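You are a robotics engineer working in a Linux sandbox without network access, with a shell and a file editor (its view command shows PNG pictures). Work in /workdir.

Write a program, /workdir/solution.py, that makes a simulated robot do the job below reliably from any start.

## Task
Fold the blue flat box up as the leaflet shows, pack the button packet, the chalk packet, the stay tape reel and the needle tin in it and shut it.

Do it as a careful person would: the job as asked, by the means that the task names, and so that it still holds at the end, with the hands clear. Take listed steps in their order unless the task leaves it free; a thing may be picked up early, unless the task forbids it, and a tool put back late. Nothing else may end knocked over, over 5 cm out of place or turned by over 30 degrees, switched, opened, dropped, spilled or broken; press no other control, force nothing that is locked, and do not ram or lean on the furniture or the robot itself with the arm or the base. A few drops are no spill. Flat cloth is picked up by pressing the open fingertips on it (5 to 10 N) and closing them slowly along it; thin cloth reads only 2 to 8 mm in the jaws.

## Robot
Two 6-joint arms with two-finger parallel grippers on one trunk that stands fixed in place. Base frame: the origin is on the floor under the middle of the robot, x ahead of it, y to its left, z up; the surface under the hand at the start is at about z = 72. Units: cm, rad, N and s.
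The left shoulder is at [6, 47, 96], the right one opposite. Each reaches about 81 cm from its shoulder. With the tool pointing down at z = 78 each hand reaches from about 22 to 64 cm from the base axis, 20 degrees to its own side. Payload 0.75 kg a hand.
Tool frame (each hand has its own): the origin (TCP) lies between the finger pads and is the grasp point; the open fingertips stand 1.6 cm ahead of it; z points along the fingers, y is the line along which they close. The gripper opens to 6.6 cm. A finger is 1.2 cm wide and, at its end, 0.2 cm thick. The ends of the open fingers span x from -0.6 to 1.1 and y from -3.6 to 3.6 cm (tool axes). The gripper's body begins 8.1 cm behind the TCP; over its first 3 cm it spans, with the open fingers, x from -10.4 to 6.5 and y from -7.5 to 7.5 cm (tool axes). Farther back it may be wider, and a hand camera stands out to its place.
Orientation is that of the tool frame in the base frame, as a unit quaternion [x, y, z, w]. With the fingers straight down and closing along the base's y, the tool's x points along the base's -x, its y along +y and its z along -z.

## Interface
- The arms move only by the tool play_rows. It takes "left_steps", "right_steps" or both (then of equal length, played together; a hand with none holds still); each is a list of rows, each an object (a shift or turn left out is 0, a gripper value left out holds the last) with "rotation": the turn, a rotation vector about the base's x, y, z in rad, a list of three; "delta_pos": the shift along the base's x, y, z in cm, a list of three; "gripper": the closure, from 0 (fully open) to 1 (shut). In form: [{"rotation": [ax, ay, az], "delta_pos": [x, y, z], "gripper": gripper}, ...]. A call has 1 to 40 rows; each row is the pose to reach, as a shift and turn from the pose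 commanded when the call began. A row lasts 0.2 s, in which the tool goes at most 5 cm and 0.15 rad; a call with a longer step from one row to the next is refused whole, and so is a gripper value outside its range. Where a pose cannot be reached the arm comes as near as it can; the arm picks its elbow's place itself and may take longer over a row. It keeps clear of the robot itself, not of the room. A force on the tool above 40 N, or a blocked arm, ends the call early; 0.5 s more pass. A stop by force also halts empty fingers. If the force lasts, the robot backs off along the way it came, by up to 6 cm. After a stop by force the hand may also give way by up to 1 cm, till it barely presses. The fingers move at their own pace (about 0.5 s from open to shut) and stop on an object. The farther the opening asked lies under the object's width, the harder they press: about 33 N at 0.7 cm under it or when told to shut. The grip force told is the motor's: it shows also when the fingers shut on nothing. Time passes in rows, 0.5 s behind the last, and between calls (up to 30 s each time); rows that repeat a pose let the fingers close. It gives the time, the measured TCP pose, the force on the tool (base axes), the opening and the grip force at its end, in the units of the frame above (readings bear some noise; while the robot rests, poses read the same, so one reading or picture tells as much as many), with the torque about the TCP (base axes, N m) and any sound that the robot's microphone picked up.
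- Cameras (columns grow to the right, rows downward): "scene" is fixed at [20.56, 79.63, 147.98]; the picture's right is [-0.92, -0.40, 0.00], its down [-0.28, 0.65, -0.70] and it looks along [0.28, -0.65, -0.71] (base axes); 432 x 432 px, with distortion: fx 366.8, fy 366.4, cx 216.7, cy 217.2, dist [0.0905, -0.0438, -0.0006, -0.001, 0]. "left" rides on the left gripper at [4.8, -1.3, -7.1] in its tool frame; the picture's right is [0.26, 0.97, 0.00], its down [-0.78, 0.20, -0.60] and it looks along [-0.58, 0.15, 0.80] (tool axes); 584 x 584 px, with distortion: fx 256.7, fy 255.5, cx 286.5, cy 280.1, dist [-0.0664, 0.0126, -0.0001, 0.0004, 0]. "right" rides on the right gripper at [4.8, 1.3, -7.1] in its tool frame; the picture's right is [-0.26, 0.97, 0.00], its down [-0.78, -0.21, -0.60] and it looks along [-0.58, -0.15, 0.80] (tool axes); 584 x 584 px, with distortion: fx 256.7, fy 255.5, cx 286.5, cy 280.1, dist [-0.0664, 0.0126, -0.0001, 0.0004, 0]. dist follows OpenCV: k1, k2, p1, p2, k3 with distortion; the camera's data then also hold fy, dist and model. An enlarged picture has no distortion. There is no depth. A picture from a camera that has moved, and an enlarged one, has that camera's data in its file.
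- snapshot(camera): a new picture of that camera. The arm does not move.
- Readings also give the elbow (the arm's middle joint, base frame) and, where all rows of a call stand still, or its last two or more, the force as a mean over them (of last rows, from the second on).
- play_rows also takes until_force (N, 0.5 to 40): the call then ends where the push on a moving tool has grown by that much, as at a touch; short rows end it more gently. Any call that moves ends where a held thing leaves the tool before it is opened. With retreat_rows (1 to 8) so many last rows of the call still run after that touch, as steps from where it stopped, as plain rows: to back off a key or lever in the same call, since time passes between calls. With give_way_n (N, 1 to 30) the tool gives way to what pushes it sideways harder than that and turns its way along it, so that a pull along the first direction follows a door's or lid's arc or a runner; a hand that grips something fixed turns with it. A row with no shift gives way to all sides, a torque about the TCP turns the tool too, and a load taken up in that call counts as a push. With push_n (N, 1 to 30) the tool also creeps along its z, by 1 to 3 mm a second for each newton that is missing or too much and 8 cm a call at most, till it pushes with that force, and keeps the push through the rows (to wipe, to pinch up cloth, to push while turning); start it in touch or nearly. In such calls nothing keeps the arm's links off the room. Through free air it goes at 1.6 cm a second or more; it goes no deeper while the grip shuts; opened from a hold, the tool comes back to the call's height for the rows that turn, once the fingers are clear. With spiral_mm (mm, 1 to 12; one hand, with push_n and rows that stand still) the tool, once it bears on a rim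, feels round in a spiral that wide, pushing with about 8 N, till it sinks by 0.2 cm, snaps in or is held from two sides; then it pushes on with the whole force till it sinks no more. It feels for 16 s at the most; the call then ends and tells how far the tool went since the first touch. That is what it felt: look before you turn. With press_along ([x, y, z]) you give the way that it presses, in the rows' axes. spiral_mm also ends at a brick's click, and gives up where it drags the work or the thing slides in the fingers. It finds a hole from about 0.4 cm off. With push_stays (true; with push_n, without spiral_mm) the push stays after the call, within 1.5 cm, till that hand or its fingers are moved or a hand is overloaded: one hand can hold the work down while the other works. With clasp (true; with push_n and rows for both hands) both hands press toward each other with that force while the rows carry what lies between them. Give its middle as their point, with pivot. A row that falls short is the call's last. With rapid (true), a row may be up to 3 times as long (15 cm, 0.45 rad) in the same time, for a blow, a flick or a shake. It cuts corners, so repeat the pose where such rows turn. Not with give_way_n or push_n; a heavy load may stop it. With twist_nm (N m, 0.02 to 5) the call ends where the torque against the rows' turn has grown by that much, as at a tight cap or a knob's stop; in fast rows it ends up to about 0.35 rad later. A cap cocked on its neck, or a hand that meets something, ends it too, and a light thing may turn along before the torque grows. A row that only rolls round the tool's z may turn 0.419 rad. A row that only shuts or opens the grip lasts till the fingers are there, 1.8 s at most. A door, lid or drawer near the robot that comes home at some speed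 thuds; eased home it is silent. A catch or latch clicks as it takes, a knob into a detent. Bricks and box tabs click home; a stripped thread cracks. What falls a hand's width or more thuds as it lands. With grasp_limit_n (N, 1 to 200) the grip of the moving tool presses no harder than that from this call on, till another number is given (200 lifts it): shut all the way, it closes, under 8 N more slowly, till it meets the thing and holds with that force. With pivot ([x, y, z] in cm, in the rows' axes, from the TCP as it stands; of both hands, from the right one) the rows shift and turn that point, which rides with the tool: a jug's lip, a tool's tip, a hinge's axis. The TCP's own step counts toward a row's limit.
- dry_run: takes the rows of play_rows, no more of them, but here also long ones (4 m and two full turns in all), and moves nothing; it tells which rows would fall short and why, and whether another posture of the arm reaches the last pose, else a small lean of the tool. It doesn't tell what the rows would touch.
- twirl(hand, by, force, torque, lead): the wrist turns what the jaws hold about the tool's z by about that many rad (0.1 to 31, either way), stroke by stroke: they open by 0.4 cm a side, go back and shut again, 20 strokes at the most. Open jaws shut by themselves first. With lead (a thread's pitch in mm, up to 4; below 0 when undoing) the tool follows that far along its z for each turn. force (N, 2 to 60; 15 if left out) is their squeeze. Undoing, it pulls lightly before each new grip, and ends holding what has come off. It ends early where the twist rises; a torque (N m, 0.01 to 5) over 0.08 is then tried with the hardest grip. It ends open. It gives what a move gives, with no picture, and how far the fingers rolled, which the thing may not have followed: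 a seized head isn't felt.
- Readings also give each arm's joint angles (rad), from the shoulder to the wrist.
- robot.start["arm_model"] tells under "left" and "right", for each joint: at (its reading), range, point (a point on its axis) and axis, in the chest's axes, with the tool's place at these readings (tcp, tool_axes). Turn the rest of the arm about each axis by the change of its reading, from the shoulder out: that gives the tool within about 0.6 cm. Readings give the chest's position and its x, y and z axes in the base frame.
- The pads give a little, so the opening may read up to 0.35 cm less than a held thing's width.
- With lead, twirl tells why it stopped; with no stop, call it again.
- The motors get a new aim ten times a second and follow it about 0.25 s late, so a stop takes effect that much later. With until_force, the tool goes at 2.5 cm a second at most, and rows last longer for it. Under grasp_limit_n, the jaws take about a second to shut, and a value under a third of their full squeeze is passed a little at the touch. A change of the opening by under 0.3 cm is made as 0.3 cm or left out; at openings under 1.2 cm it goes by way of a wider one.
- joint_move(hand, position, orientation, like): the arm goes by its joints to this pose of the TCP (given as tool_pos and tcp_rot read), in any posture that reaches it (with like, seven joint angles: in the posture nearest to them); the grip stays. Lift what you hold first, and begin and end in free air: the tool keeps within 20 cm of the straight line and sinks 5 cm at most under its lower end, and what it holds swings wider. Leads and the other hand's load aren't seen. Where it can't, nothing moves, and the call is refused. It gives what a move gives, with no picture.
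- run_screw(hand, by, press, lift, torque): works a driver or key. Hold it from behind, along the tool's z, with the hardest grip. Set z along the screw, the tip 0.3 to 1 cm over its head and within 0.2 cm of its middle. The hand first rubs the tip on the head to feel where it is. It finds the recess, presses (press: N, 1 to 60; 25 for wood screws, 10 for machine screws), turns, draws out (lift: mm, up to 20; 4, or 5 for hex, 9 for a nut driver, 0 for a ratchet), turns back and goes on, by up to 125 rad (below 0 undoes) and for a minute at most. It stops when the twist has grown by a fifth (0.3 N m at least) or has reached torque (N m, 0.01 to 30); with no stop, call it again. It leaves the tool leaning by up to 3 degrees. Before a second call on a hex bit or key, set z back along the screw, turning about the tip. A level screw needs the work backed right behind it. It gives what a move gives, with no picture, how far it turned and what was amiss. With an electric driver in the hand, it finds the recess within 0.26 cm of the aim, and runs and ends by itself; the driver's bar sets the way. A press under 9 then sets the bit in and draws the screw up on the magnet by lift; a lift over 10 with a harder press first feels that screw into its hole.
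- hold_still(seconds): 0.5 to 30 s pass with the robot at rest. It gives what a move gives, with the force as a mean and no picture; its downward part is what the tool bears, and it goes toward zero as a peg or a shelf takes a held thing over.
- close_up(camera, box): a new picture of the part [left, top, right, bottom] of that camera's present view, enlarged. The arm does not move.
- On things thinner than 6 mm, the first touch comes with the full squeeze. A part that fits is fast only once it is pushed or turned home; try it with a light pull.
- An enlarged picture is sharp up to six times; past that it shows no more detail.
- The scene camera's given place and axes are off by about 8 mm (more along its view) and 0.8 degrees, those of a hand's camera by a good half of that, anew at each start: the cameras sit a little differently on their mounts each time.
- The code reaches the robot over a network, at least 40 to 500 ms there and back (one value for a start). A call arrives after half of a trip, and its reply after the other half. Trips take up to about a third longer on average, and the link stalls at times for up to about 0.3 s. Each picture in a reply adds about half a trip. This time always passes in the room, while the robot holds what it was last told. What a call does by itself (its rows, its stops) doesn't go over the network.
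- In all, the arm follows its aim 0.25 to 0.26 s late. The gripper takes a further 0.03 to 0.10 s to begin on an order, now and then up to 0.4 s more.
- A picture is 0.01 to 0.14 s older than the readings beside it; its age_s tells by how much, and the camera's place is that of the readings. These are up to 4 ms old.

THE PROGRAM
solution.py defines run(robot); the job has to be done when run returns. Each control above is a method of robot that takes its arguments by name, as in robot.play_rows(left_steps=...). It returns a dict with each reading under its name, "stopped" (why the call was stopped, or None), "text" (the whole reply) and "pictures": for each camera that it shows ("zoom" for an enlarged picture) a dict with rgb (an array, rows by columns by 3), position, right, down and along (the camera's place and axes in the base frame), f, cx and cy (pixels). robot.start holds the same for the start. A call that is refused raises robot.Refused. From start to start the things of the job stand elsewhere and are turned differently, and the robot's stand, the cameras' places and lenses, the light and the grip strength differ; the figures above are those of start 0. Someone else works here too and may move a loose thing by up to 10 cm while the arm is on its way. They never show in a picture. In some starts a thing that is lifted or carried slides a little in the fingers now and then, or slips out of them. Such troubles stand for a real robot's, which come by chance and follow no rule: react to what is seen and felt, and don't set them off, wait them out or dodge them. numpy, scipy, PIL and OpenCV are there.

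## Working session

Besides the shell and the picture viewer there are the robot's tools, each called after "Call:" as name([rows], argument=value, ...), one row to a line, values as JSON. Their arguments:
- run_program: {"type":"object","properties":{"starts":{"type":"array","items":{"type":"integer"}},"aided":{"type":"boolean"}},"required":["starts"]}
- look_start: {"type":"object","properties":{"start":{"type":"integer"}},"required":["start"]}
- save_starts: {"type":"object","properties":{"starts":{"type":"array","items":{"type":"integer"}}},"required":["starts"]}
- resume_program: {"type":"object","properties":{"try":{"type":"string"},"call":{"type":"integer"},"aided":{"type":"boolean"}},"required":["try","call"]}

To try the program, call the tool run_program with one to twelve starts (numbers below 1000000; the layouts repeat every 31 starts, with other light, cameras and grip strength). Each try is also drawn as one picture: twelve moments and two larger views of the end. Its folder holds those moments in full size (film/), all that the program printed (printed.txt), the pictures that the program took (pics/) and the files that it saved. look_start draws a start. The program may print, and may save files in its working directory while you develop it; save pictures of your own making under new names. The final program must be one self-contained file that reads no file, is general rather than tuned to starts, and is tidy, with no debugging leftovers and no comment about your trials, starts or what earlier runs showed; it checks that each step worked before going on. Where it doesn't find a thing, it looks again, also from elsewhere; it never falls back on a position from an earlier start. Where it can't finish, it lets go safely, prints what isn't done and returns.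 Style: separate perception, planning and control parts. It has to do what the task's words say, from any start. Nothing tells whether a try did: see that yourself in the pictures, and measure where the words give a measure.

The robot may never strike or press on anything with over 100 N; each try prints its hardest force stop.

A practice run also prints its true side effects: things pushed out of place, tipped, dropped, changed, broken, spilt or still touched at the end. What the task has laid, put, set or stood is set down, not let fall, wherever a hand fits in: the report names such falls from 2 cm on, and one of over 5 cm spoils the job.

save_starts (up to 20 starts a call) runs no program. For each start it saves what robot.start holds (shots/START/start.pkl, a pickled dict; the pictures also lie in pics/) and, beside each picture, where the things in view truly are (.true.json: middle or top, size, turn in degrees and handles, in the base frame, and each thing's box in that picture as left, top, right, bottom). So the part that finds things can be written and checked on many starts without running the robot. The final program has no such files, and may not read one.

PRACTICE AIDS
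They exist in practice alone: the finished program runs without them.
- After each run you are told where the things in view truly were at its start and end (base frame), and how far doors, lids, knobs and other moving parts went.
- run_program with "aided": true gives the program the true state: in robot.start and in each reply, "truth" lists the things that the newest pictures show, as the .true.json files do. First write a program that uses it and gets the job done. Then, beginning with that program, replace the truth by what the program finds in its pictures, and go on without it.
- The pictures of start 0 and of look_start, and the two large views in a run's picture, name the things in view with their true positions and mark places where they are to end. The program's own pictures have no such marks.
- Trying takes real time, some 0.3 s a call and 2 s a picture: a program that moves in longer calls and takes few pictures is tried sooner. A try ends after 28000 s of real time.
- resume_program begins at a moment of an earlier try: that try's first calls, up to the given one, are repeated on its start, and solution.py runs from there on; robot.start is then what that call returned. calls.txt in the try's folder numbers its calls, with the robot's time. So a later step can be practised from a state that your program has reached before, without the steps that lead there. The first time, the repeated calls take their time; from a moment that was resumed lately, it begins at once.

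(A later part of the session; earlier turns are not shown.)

Call:
resume_program(try="033_start19", call=218, aided=true)

```text
start 19: the program ran to its end; ended at 415 s after 61 calls; force stops 0; side effects: none; picture: runs/036_start19/film.png
truly, at the start (base frame, cm): blue flat box middle [36.4, 19.9, 72.1], turned -59.0 degrees; button packet middle [41.5, -10.7, 73.6], turned -169.0 degrees; blue flat box inside top [36.5, 20.0, 72.3], turned -59.0 degrees; chalk packet middle [34.7, -20.9, 73.6], turned -169.0 degrees; stay tape reel middle [33.0, -12.4, 73.6], turned -169.0 degrees; needle tin middle [43.2, -19.2, 73.6], turned -169.0 degrees; blue flat box right side middle [42.2, 10.0, 72.1], turned to 0.0 degrees (shut 90.0, open 0.0); blue flat box front wall middle [28.0, 14.9, 72.1], turned to -0.0 degrees (shut 90.0, open 0.0); blue flat box back wall middle [44.8, 24.9, 72.1], turned to -0.0 degrees (shut 90.0, open 0.0); blue flat box right back ear middle [50.6, 15.0, 72.1], turned to 0.0 degrees (shut 90.0, open 0.0); blue flat box right front ear middle [33.6, 4.9, 72.1], turned to -0.0 degrees (shut 90.0, open 0.0); blue flat box wall top middle [25.6, 13.5, 72.1], turned to -0.0 degrees (shut 90.0, open 0.0); blue flat box left side middle [30.5, 29.8, 72.1], turned to 0.0 degrees (shut 90.0, open 0.0); blue flat box inner wall middle [23.4, 12.2, 72.1], turned to 0.0 degrees (shut 90.0, open 0.0); blue flat box left back ear middle [38.9, 34.7, 72.1], turned to 0.0 degrees (shut 90.0, open 0.0); blue flat box left front ear middle [21.9, 24.7, 72.1], turned to -0.0 degrees (shut 90.0, open 0.0)
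truly, at the end (base frame, cm): blue flat box middle [41.2, 33.6, 72.2], turned -29.0 degrees; button packet middle [41.5, -10.7, 73.6], turned -169.0 degrees; blue flat box inside top [41.3, 33.7, 72.3], turned -29.0 degrees; chalk packet middle [34.7, -20.9, 73.6], turned -169.0 degrees; stay tape reel middle [33.0, -12.4, 73.6], turned -169.0 degrees; needle tin middle [43.2, -19.2, 73.6], turned -169.0 degrees; blue flat box left front ear middle [31.0, 30.3, 75.4], turned to 76.5 degrees (shut 90.0, open 0.0); blue flat box left side middle [32.4, 38.4, 74.3], turned to 67.9 degrees (shut 90.0, open 0.0); blue flat box right front ear middle [44.0, 23.2, 75.4], turned to 77.0 degrees (shut 90.0, open 0.0); blue flat box inner wall middle [34.8, 21.8, 74.4], turned to 73.5 degrees (shut 90.0, open 0.0); blue flat box left back ear middle [38.2, 44.0, 75.3], turned to 76.3 degrees (shut 90.0, open 0.0); blue flat box front wall middle [36.5, 25.0, 72.2], turned to 0.0 degrees (shut 90.0, open 0.0); blue flat box wall top middle [35.3, 22.6, 72.2], turned to 1.4 degrees (shut 90.0, open 0.0); blue flat box right side middle [50.1, 28.8, 74.3], turned to 67.4 degrees (shut 90.0, open 0.0); blue flat box right back ear middle [51.7, 36.7, 75.3], turned to 75.4 degrees (shut 90.0, open 0.0); blue flat box back wall middle [45.9, 42.2, 72.2], turned to -0.0 degrees (shut 90.0, open 0.0)
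truly, parts that move: blue flat box right side turns from 90 (shut) to 0 (open) degrees: 0 at the start, 0 to 68.1 on the way, 67.4 at the end; blue flat box front wall turns from 90 (shut) to 0 (open) degrees: -0 at the start, -0.1 to 4.6 on the way, 0 at the end; blue flat box back wall turns from 90 (shut) to 0 (open) degrees: -0 at the start, -0 to 0.4 on the way, -0 at the end; blue flat box right back ear turns from 90 (shut) to 0 (open) degrees: 0 at the start, 0 to 75.6 on the way, 75.4 at the end; blue flat box right front ear turns from 90 (shut) to 0 (open) degrees: -0 at the start, -0 to 77.4 on the way, 77 at the end; blue flat box wall top turns from 90 (shut) to 0 (open) degrees: -0 at the start, -0.1 to 11.9 on the way, 1.4 at the end; blue flat box left side turns from 90 (shut) to 0 (open) degrees: 0 at the start, 0 to 67.9 on the way, 67.9 at the end; blue flat box inner wall turns from 90 (shut) to 0 (open) degrees: 0 at the start, -0.2 to 138 on the way, 73.5 at the end
```

```bash
cd /workdir; ./sheet.py v_ | sed 's/ LS=6. / /g; s/[LR][FB]E=7. *//g; s/RS=6. *//g'
```

```text
  ease [0.04, 0.04]
TAKE RS f1 w 0.2 F [-3.  2. -1.]
#10 look 0.85 E(41.1,29.7,-26.8) | T(40.8,29.7,-27) 
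PRY IW -0 in -0.75>[-0.73  0.27] out [ 4.04 -0.04] k2 M -0.72 F [ 6. -3. 24.] g3: 7/g4/-0.12/7,28/-0.7 12/g6/-0.16/7,25/-0.7 16/g6/-0.18/4,24/-0.7 25/g6/-0.22/8,23/-0.7 34/g7/-0.26/8,22/-0.7
#30 look 0.81 E(41.3,30.3,-27.1) IW=14 | T(41.1,30.3,-27) 
  ease [0.47, -2.25]
TAKE IW f1 w 0.56 F [-1.  4.  5.]
#36  aim WT=38 IW=47 lift 0.1 F [ 2. -2.  3.] M [ 0.31  0.05 -0.18] w 0.62 | T(42.2,30.5,-30) WT=12 IW=51 
#37  aim WT=60 IW=65 lift 0.0 F [-2. -1.  3.] M [ 0.17 -0.18  0.01] w 0.2 | T(41.5,30.1,-27) FW=3 WT=12 IW=110 
#42 look 0.81 E(41.7,30.3,-27.2) WT=23 IW=31 | T(41.5,30.4,-27) IW=56 
checkpoint iw 261
TAKE IW f1 w 0.2 F [ 2. -4.  5.]
#50  aim WT=51 IW=55 lift 0.1 F [ 3. -1.  6.] M [ 0.13 -0.09 -0.05] w 0.2 | T(41.5,30.7,-28) WT=5 IW=100 
#51  aim WT=74 IW=74 lift 0.1 F [-5. -1. 15.] M [ 1.4  -0.16  0.65] w 0.2 | T(40.7,30.6,-28) FW=4 WT=6 IW=138 
#52 preload F [ 1.  1. 10.] w 0.2 g23 | T(40.7,30.6,-28) FW=5 WT=6 IW=137 
#53 turned F [ 3. -0. -3.] w 3.08 g0 | T(41.4,33.4,-28) WT=2 IW=80 
#55 down F [-4.  1. 10.] w 3.08 g0 | T(41.6,33.4,-28) WT=2 IW=79 
#56 pressed F [-2. -1. 18.] w 3.0 g0 | T(41.6,33.4,-28) WT=2 IW=79 
#60 look 0.83 E(41.5,33.5,-28.5) WT=27 IW=49 | T(41.2,33.6,-29) IW=74 
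checkpoint L 279
end #61 clock 415.1 real 146

/workdir/runs/036_start19 1
```

```bash
cd /workdir && ls -la . src dev tmp | head -120 && wc -l src/*.py dev/*.py
```

```text
.:
total 144
drwxr-xr-x  9 agent agent  4096 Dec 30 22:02 .
drwxr-xr-x 22 root  root   4096 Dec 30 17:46 ..
drwxr-xr-x  2 agent agent  4096 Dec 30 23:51 dev
-rwxr-xr-x  1 agent agent   735 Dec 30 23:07 mk.py
-rwxr-xr-x  1 agent agent    48 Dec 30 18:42 mk.sh
drwxr-xr-x  2 agent agent  4096 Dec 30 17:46 pics
drwxr-xr-x 41 agent agent  4096 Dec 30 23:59 runs
-rwxr-xr-x  1 agent agent  1387 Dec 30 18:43 sheet.py
drwxr-xr-x 22 agent agent  4096 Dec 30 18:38 shots
-rw-r--r--  1 agent agent 86625 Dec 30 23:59 solution.py
drwxr-xr-x  2 agent agent  4096 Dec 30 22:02 src
drwxr-xr-x  3 agent agent  4096 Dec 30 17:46 start0
drwxr-xr-x  2 agent agent  4096 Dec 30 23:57 tmp

dev:
total 76
drwxr-xr-x 2 agent agent 4096 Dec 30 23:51 .
drwxr-xr-x 9 agent agent 4096 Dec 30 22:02 ..
-rw-r--r-- 1 agent agent 9352 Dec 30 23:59 common.py
-rw-r--r-- 1 agent agent 4767 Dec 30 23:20 dev.py
-rw-r--r-- 1 agent agent  573 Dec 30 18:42 e1.py
-rw-r--r-- 1 agent agent  952 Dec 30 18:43 e2.py
-rw-r--r-- 1 agent agent 1186 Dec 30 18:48 e3.py
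-rw-r--r-- 1 agent agent 1376 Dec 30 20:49 e4.py
-rw-r--r-- 1 agent agent 1247 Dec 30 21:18 e5.py
-rw-r--r-- 1 agent agent 1185 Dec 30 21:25 e6.py
-rw-r--r-- 1 agent agent  984 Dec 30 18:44 kin.py
-rw-r--r-- 1 agent agent 5261 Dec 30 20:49 lab.py
-rw-r--r-- 1 agent agent 1086 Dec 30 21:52 off.py
-rw-r--r-- 1 agent agent  432 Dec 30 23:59 x.py
-rw-r--r-- 1 agent agent 1658 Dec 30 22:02 x1.py

src:
total 80
drwxr-xr-x 2 agent agent 4096 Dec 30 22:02 .
drwxr-xr-x 9 agent agent 4096 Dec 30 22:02 ..
-rw-r--r-- 1 agent agent 3031 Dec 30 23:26 a_base.py
-rw-r--r-- 1 agent agent 4190 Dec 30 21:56 b_carton.py
-rw-r--r-- 1 agent agent 4357 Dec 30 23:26 c_robot.py
-rw-r--r-- 1 agent agent 9020 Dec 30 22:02 d_vision.py
-rw-r--r-- 1 agent agent 6919 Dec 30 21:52 e_tracker.py
-rw-r--r-- 1 agent agent 5129 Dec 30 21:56 f_search.py
-rw-r--r-- 1 agent agent 5339 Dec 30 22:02 h_reach.py
-rw-r--r-- 1 agent agent 5204 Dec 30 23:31 k_arm.py
-rw-r--r-- 1 agent agent 4346 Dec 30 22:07 m_bench.py

tmp:
total 8156
drwxr-xr-x 2 agent agent    4096 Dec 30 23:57 .
drwxr-xr-x 9 agent agent    4096 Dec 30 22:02 ..
-rw-r--r-- 1 agent agent   80356 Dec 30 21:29 cal.pkl
-rw-r--r-- 1 agent agent    1415 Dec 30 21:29 cal1.py
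-rw-r--r-- 1 agent agent    2595 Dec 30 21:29 cal2.py
-rw-r--r-- 1 agent agent 1045369 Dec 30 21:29 d11.png
-rw-r--r-- 1 agent agent 1009273 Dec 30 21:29 d3.png
-rw-r--r-- 1 agent agent    1157 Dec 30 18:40 geo.py
-rw-r--r-- 1 agent agent     382 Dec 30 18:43 grid.py
-rw-r--r-- 1 agent agent    1227 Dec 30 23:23 kid.py
-rw-r--r-- 1 agent agent    1200 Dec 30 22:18 lay.py
-rw-r--r-- 1 agent agent 1725721 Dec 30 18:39 leaf.png
-rw-r--r-- 1 agent agent 1038612 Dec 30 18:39 leaf1.png
-rw-r--r-- 1 agent agent     811 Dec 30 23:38 map.py
-rw-r--r-- 1 agent agent    1278 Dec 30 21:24 maps.py
-rw-r--r-- 1 agent agent  270694 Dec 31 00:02 s.png
-rw-r--r-- 1 agent agent 3114846 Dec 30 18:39 scenes.png
-rw-r--r-- 1 agent agent     529 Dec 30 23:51 t.py
-rw-r--r-- 1 agent agent     368 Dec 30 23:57 u.py
  105 src/a_base.py
   98 src/b_carton.py
   93 src/c_robot.py
  165 src/d_vision.py
  121 src/e_tracker.py
  105 src/f_search.py
  107 src/h_reach.py
  122 src/k_arm.py
   85 src/m_bench.py
  123 dev/common.py
   73 dev/dev.py
   10 dev/e1.py
   17 dev/e2.py
   25 dev/e3.py
   26 dev/e4.py
   25 dev/e5.py
   20 dev/e6.py
   18 dev/kin.py
   96 dev/lab.py
   14 dev/off.py
   10 dev/x.py
   25 dev/x1.py
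 1483 total
```

```bash
cd /workdir && cat src/a_base.py src/b_carton.py src/c_robot.py
```

```text
import copy

import cv2
import numpy as np
from scipy.spatial.transform import Rotation

# ---------------------------------------------------------------- geometry

EX, EY, EZ = np.eye(3)


def unit(v):
    v = np.asarray(v, float)
    return v / np.linalg.norm(v)


def turn(rotvec):
    return cv2.Rodrigues(np.asarray(rotvec, float))[0]


def turn_deg(axis, degrees):
    return turn(unit(axis) * np.radians(degrees))


def rotvec_of(matrix):
    return Rotation.from_matrix(matrix).as_rotvec()


def sind(degrees):
    return np.sin(np.radians(degrees))


def cosd(degrees):
    return np.cos(np.radians(degrees))


def wrap_deg(degrees):
    return (degrees + 180.0) % 360.0 - 180.0


def axes_from(z, y):
    """The frame with this z whose y is as near as may be to the given one."""
    z = unit(z)
    y = unit(np.asarray(y, float) - z * np.dot(y, z))
    return np.column_stack([np.cross(y, z), y, z])


class Pose:
    """A rigid placement: position p and axes R."""

    def __init__(self, p=(0, 0, 0), R=None):
        self.p = np.array(p, float)
        self.R = np.eye(3) if R is None else np.array(R, float)

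    def __matmul__(self, other):
        return Pose(self.p + self.R @ other.p, self.R @ other.R)

    def __call__(self, points):
        return np.asarray(points, float) @ self.R.T + self.p

    def inverse(self):
        return Pose(-self.R.T @ self.p, self.R.T)

    def shifted(self, shift):
        return Pose(self.p + shift, self.R)

    def toward(self, other, share):
        spin = turn(share * rotvec_of(other.R @ self.R.T))
        return Pose(self.p + share * (other.p - self.p), spin @ self.R)

    @property
    def yaw(self):
        return np.degrees(np.arctan2(self.R[1, 0], self.R[0, 0]))

    @staticmethod
    def about(point, rotvec):
        R = turn(rotvec)
        return Pose(point - R @ point, R)


def anticlockwise(polygon):
    polygon = np.array(polygon, float)
    return polygon if cv2.contourArea(np.float32(polygon), True) > 0 else polygon[::-1]


def inside_polygon(points, polygon):
    """Which of the 2D points lie in the convex, counter-clockwise polygon, as depth inside it."""
    along = np.roll(polygon, -1, 0) - polygon
    inward = np.column_stack([-along[:, 1], along[:, 0]]) / np.linalg.norm(along, axis=1)[:, None]
    return (points @ inward.T - (polygon * inward).sum(1)).min(1)


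def pose_gap(a, b):
    """Distance in cm, with a degree of turn counting as a millimetre."""
    return float(np.hypot(np.linalg.norm(a.p - b.p), 0.1 * np.degrees(np.linalg.norm(rotvec_of(a.R @ b.R.T)))))


def densified(poses, step, turn_step=None):
    """The way through the poses, less the first, in steps of at most so many cm and a matching turn."""
    path = []
    for a, b in zip(poses, poses[1:]):
        angle = np.linalg.norm(rotvec_of(a.R @ b.R.T))
        count = int(max(np.linalg.norm(b.p - a.p) / step, angle / (turn_step or min(0.12, 0.12 * step)))) + 1
        path += [a.toward(b, share) for share in np.arange(1, count + 1) / count]
    return path


# ---------------------------------------------------------------- the carton's design

TABLE_Z = 72.0
CARD = 0.3


class Panel:
    """One stiff piece of the blank, in the blank's flat coordinates (x across, y toward the lid)."""

    def __init__(self, parent, hinge, out, outline):
        self.parent = parent
        self.hinge = np.array([*hinge, 0.0])
        self.out = np.array([*out, 0.0])
        self.axis = np.cross(self.out, EZ)
        self.outline = anticlockwise(outline)
        self.length = float((self.outline @ self.out[:2]).max() - self.hinge @ self.out)


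def mirrored(points, sign):
    return [(sign * x, y) for x, y in points]


def both_halves(points):
    return list(points) + mirrored(points, -1)[::-1]


def design_panels():
    panels = {
        "floor": Panel(None, (0, 0), (0, 1), both_halves([(9.15, -7.4), (9.15, 7.4)])),
        "front wall": Panel("floor", (0, -7.4), (0, -1), both_halves([(9.2, -12.1), (9.2, -7.4)])),
        "wall top": Panel("front wall", (0, -12.1), (0, -1), both_halves([(8.8, -12.8), (8.8, -12.1)])),
        "inner wall": Panel("wall top", (0, -12.8), (0, -1), both_halves([(8.55, -17.27), (8.83, -12.8)])),
        "back wall": Panel("floor", (0, 7.4), (0, 1), both_halves([(9.15, 7.4), (9.15, 12.1)])),
        "lid": Panel("back wall", (0, 12.1), (0, 1), both_halves([(8.75, 12.1), (8.75, 25.85)])),
        "lid flap": Panel("lid", (0, 25.85), (0, 1), both_halves([(8.2, 25.85), (7.15, 29.85)])),
    }
    for name, s in (("left", -1), ("right", 1)):
        panels[name + " side"] = Panel("floor", (s * 9.15, 0), (s, 0), mirrored(
            [(9.15, -7.05), (13.85, -7.05), (13.85, 7.05), (9.15, 7.05)], s))
        panels[name + " front ear"] = Panel(name + " side", (s * 11.55, -7.05), (0, -1), mirrored(
            [(9.45, -7.05), (9.45, -13.05), (12.7, -13.05), (13.7, -11.0), (13.7, -7.05)], s))
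        panels[name + " back ear"] = Panel(name + " side", (s * 11.55, 7.05), (0, 1), mirrored(
            [(9.5, 7.05), (13.7, 7.05), (13.7, 10.5), (12.7, 12.45), (9.5, 12.45)], s))
        panels[name + " lid wing"] = Panel("lid", (s * 8.7, 19.0), (s, 0), mirrored(
            [(8.7, 12.7), (9.4, 12.8), (10.2, 13.3), (11.0, 14.2), (11.8, 15.4), (12.6, 17.0),
             (12.6, 23.7), (8.7, 25.2)], s))
    return panels


PANELS = design_panels()
FOLDS = [name for name in PANELS if name != "floor"]
TAB_SPAN = (3.2, 6.85)
SLOTS = [np.array(mirrored([(3.2, -6.95), (6.85, -6.95), (6.85, -6.5), (3.2, -6.5)], s)) for s in (-1, 1)]


def lineage(name):
    """The creases between the floor and this panel."""
    return [] if name == "floor" else lineage(PANELS[name].parent) + [name]


def hinge_frame(name, along=0.0):
    """In flat coordinates: origin on the crease, x out over the panel, z out of its inner face."""
    panel = PANELS[name]
    return Pose(panel.hinge + along * panel.axis, np.column_stack([panel.out, -panel.axis, EZ]))


class Carton:
    """Where the carton is (pose of its floor's mid-plane) and how far each crease is folded."""

    def __init__(self, pose, angles=None):
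        self.pose = pose
        self.angles = {name: 0.0 for name in FOLDS}
        self.angles.update(angles or {})

    @staticmethod
    def on_table(x, y, yaw, angles=None):
        return Carton(Pose([x, y, TABLE_Z + CARD / 2], turn_deg(EZ, yaw)), angles)

    def changed(self, angles=None, pose=None):
        return Carton(pose or self.pose, {**self.angles, **(angles or {})})

    def placements(self):
        """For each panel, the pose that takes its flat coordinates to the base frame."""
        placed = {"floor": self.pose}
        for name in FOLDS:
            panel = PANELS[name]
            placed[name] = placed[panel.parent] @ Pose.about(panel.hinge, panel.axis * np.radians(self.angles[name]))
        return placed

    def crease(self, name, along=0.0):
        """The crease's frame in the base frame, as it rides on the parent panel."""
        return self.placements()[PANELS[name].parent] @ hinge_frame(name, along)

    def corners(self):
        placed = self.placements()
        return {name: placed[name](np.pad(PANELS[name].outline, ((0, 0), (0, 1)))) for name in PANELS}


# ---------------------------------------------------------------- the robot's design

JOINTS = [0, 1, 3, 4, 5, 6]
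JOINT_STIFFNESS = np.array([45.0, 265.0, 227.0, 30.0, 45.0, 10.0])
ROW_SHIFT, ROW_TURN = 4.8, 0.145
FULL_OPENING = 6.6
TIP_X, TIP_Z = 0.3, 1.6
FINGER_SECTIONS = [(TIP_Z, -0.2, 0.8, 0.2), (-2.5, -1.1, 1.9, 1.7), (-6.6, -1.8, 3.2, 3.3)]


def finger_corners(opening, side):
    """Corners of one wedge-shaped finger in the tool frame, from the tip back."""
    return np.array([[x, side * (opening / 2 + out), z] for z, low, high, thick in FINGER_SECTIONS
                     for x, out in ((high, 0), (low, 0), (low, thick), (high, thick))])


def spin(axis, angles):
    """Turns about the y (1) or z (2) axis for an array of angles."""
    a, b = (axis + 1) % 3, (axis + 2) % 3
    R = np.zeros(np.shape(angles) + (3, 3))
    R[..., axis, axis] = 1
    R[..., a, a] = R[..., b, b] = np.cos(angles)
    R[..., b, a] = np.sin(angles)
    R[..., a, b] = -R[..., b, a]
    return R


class Linkage:
    """An arm with a swivel, two pitch joints and a roll-pitch-roll wrist."""

    def __init__(self, model, chest):
        points, at = np.array(model["point"])[JOINTS], np.array(model["at"])[JOINTS]
        self.low, self.high = np.array(model["range"])[JOINTS].T
        self.sense = np.sign(model["axis"][0][2])
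        self.shoulder = points[1] + chest
        self.upper = (spin(2, self.sense * at[0]) @ spin(1, at[1])).T @ (points[2] - points[1]) * [1, 0, 1]
        self.fore = np.linalg.norm(points[4] - points[2])
        self.hand = np.linalg.norm(model["tcp"] - points[4])

    def chain(self, q):
        """The tool's pose, with a point on each joint's axis and that axis."""
        R, point, points, axes = np.eye(3), self.shoulder, [], []
        links = [0 * EZ, self.upper, self.fore * EZ, 0 * EZ, 0 * EZ, self.hand * EZ]
        for angle, axis, link in zip(q, self.sense * np.outer([1, 0, 0, 1, 0, 1], EZ) + np.outer(
                [0, 1, 1, 0, 1, 0], EY), links):
            points.append(point)
            axes.append(R @ axis)
            R = R @ turn(axis * angle)
            point = point + R @ link
        return Pose(point, R), np.array(points), np.array(axes)

    def tool(self, q):
        return self.chain(q)[0]

    def solve(self, p, R):
        """Joint angles for arrays of poses (elbow up, wrist bent forward) and the spare reach in cm."""
        span = p - self.hand * R[..., 2] - self.shoulder
        far, upper = np.linalg.norm(span, axis=-1), np.linalg.norm(self.upper)
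        bearing = np.arctan2(span[..., 1], span[..., 0])
        slope = np.arctan2(np.hypot(span[..., 0], span[..., 1]), span[..., 2])
        rise = np.arccos(np.clip((upper ** 2 + far ** 2 - self.fore ** 2) / (2 * upper * far), -1, 1))
        fall = np.arccos(np.clip((self.fore ** 2 + far ** 2 - upper ** 2) / (2 * self.fore * far), -1, 1))
        pitch = slope - rise - np.arctan2(self.upper[0], self.upper[2])
        M = np.swapaxes(spin(2, bearing) @ spin(1, slope + fall), -1, -2) @ R
        q = np.stack([self.sense * bearing, pitch, slope + fall - pitch,
                      self.sense * np.arctan2(M[..., 1, 2], M[..., 0, 2]),
                      np.arccos(np.clip(M[..., 2, 2], -1, 1)),
                      self.sense * np.arctan2(M[..., 2, 1], -M[..., 2, 0])], -1)
        return q, upper + self.fore - far

    @staticmethod
    def flipped(q):
        """The other wrist posture for the same pose."""
        q = q * [1, 1, 1, 1, -1, 1] + [0, 0, 0, np.pi, 0, np.pi]
        return (q + np.pi) % (2 * np.pi) - np.pi

    def nearest(self, q, like):
        """Of the postures equal to q, the one nearest to like; rolls may come out past their limits."""
        options = [like + (option - like + np.pi) % (2 * np.pi) - np.pi for option in (q, self.flipped(q))]
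        first = np.abs(options[0] - like).sum(-1) <= np.abs(options[1] - like).sum(-1)
        return np.where(first[..., None], *options)

    def track(self, p, R, start):
        """Joint angles along paths (second last axis of p), carried on from the start posture."""
        q, spare = self.solve(p, R)
        for step in range(q.shape[-2]):
            q[..., step, :] = start = self.nearest(q[..., step, :], start)
        return q, spare

    def slack(self, q):
        return np.minimum(q - self.low, self.high - q).min(-1)
```

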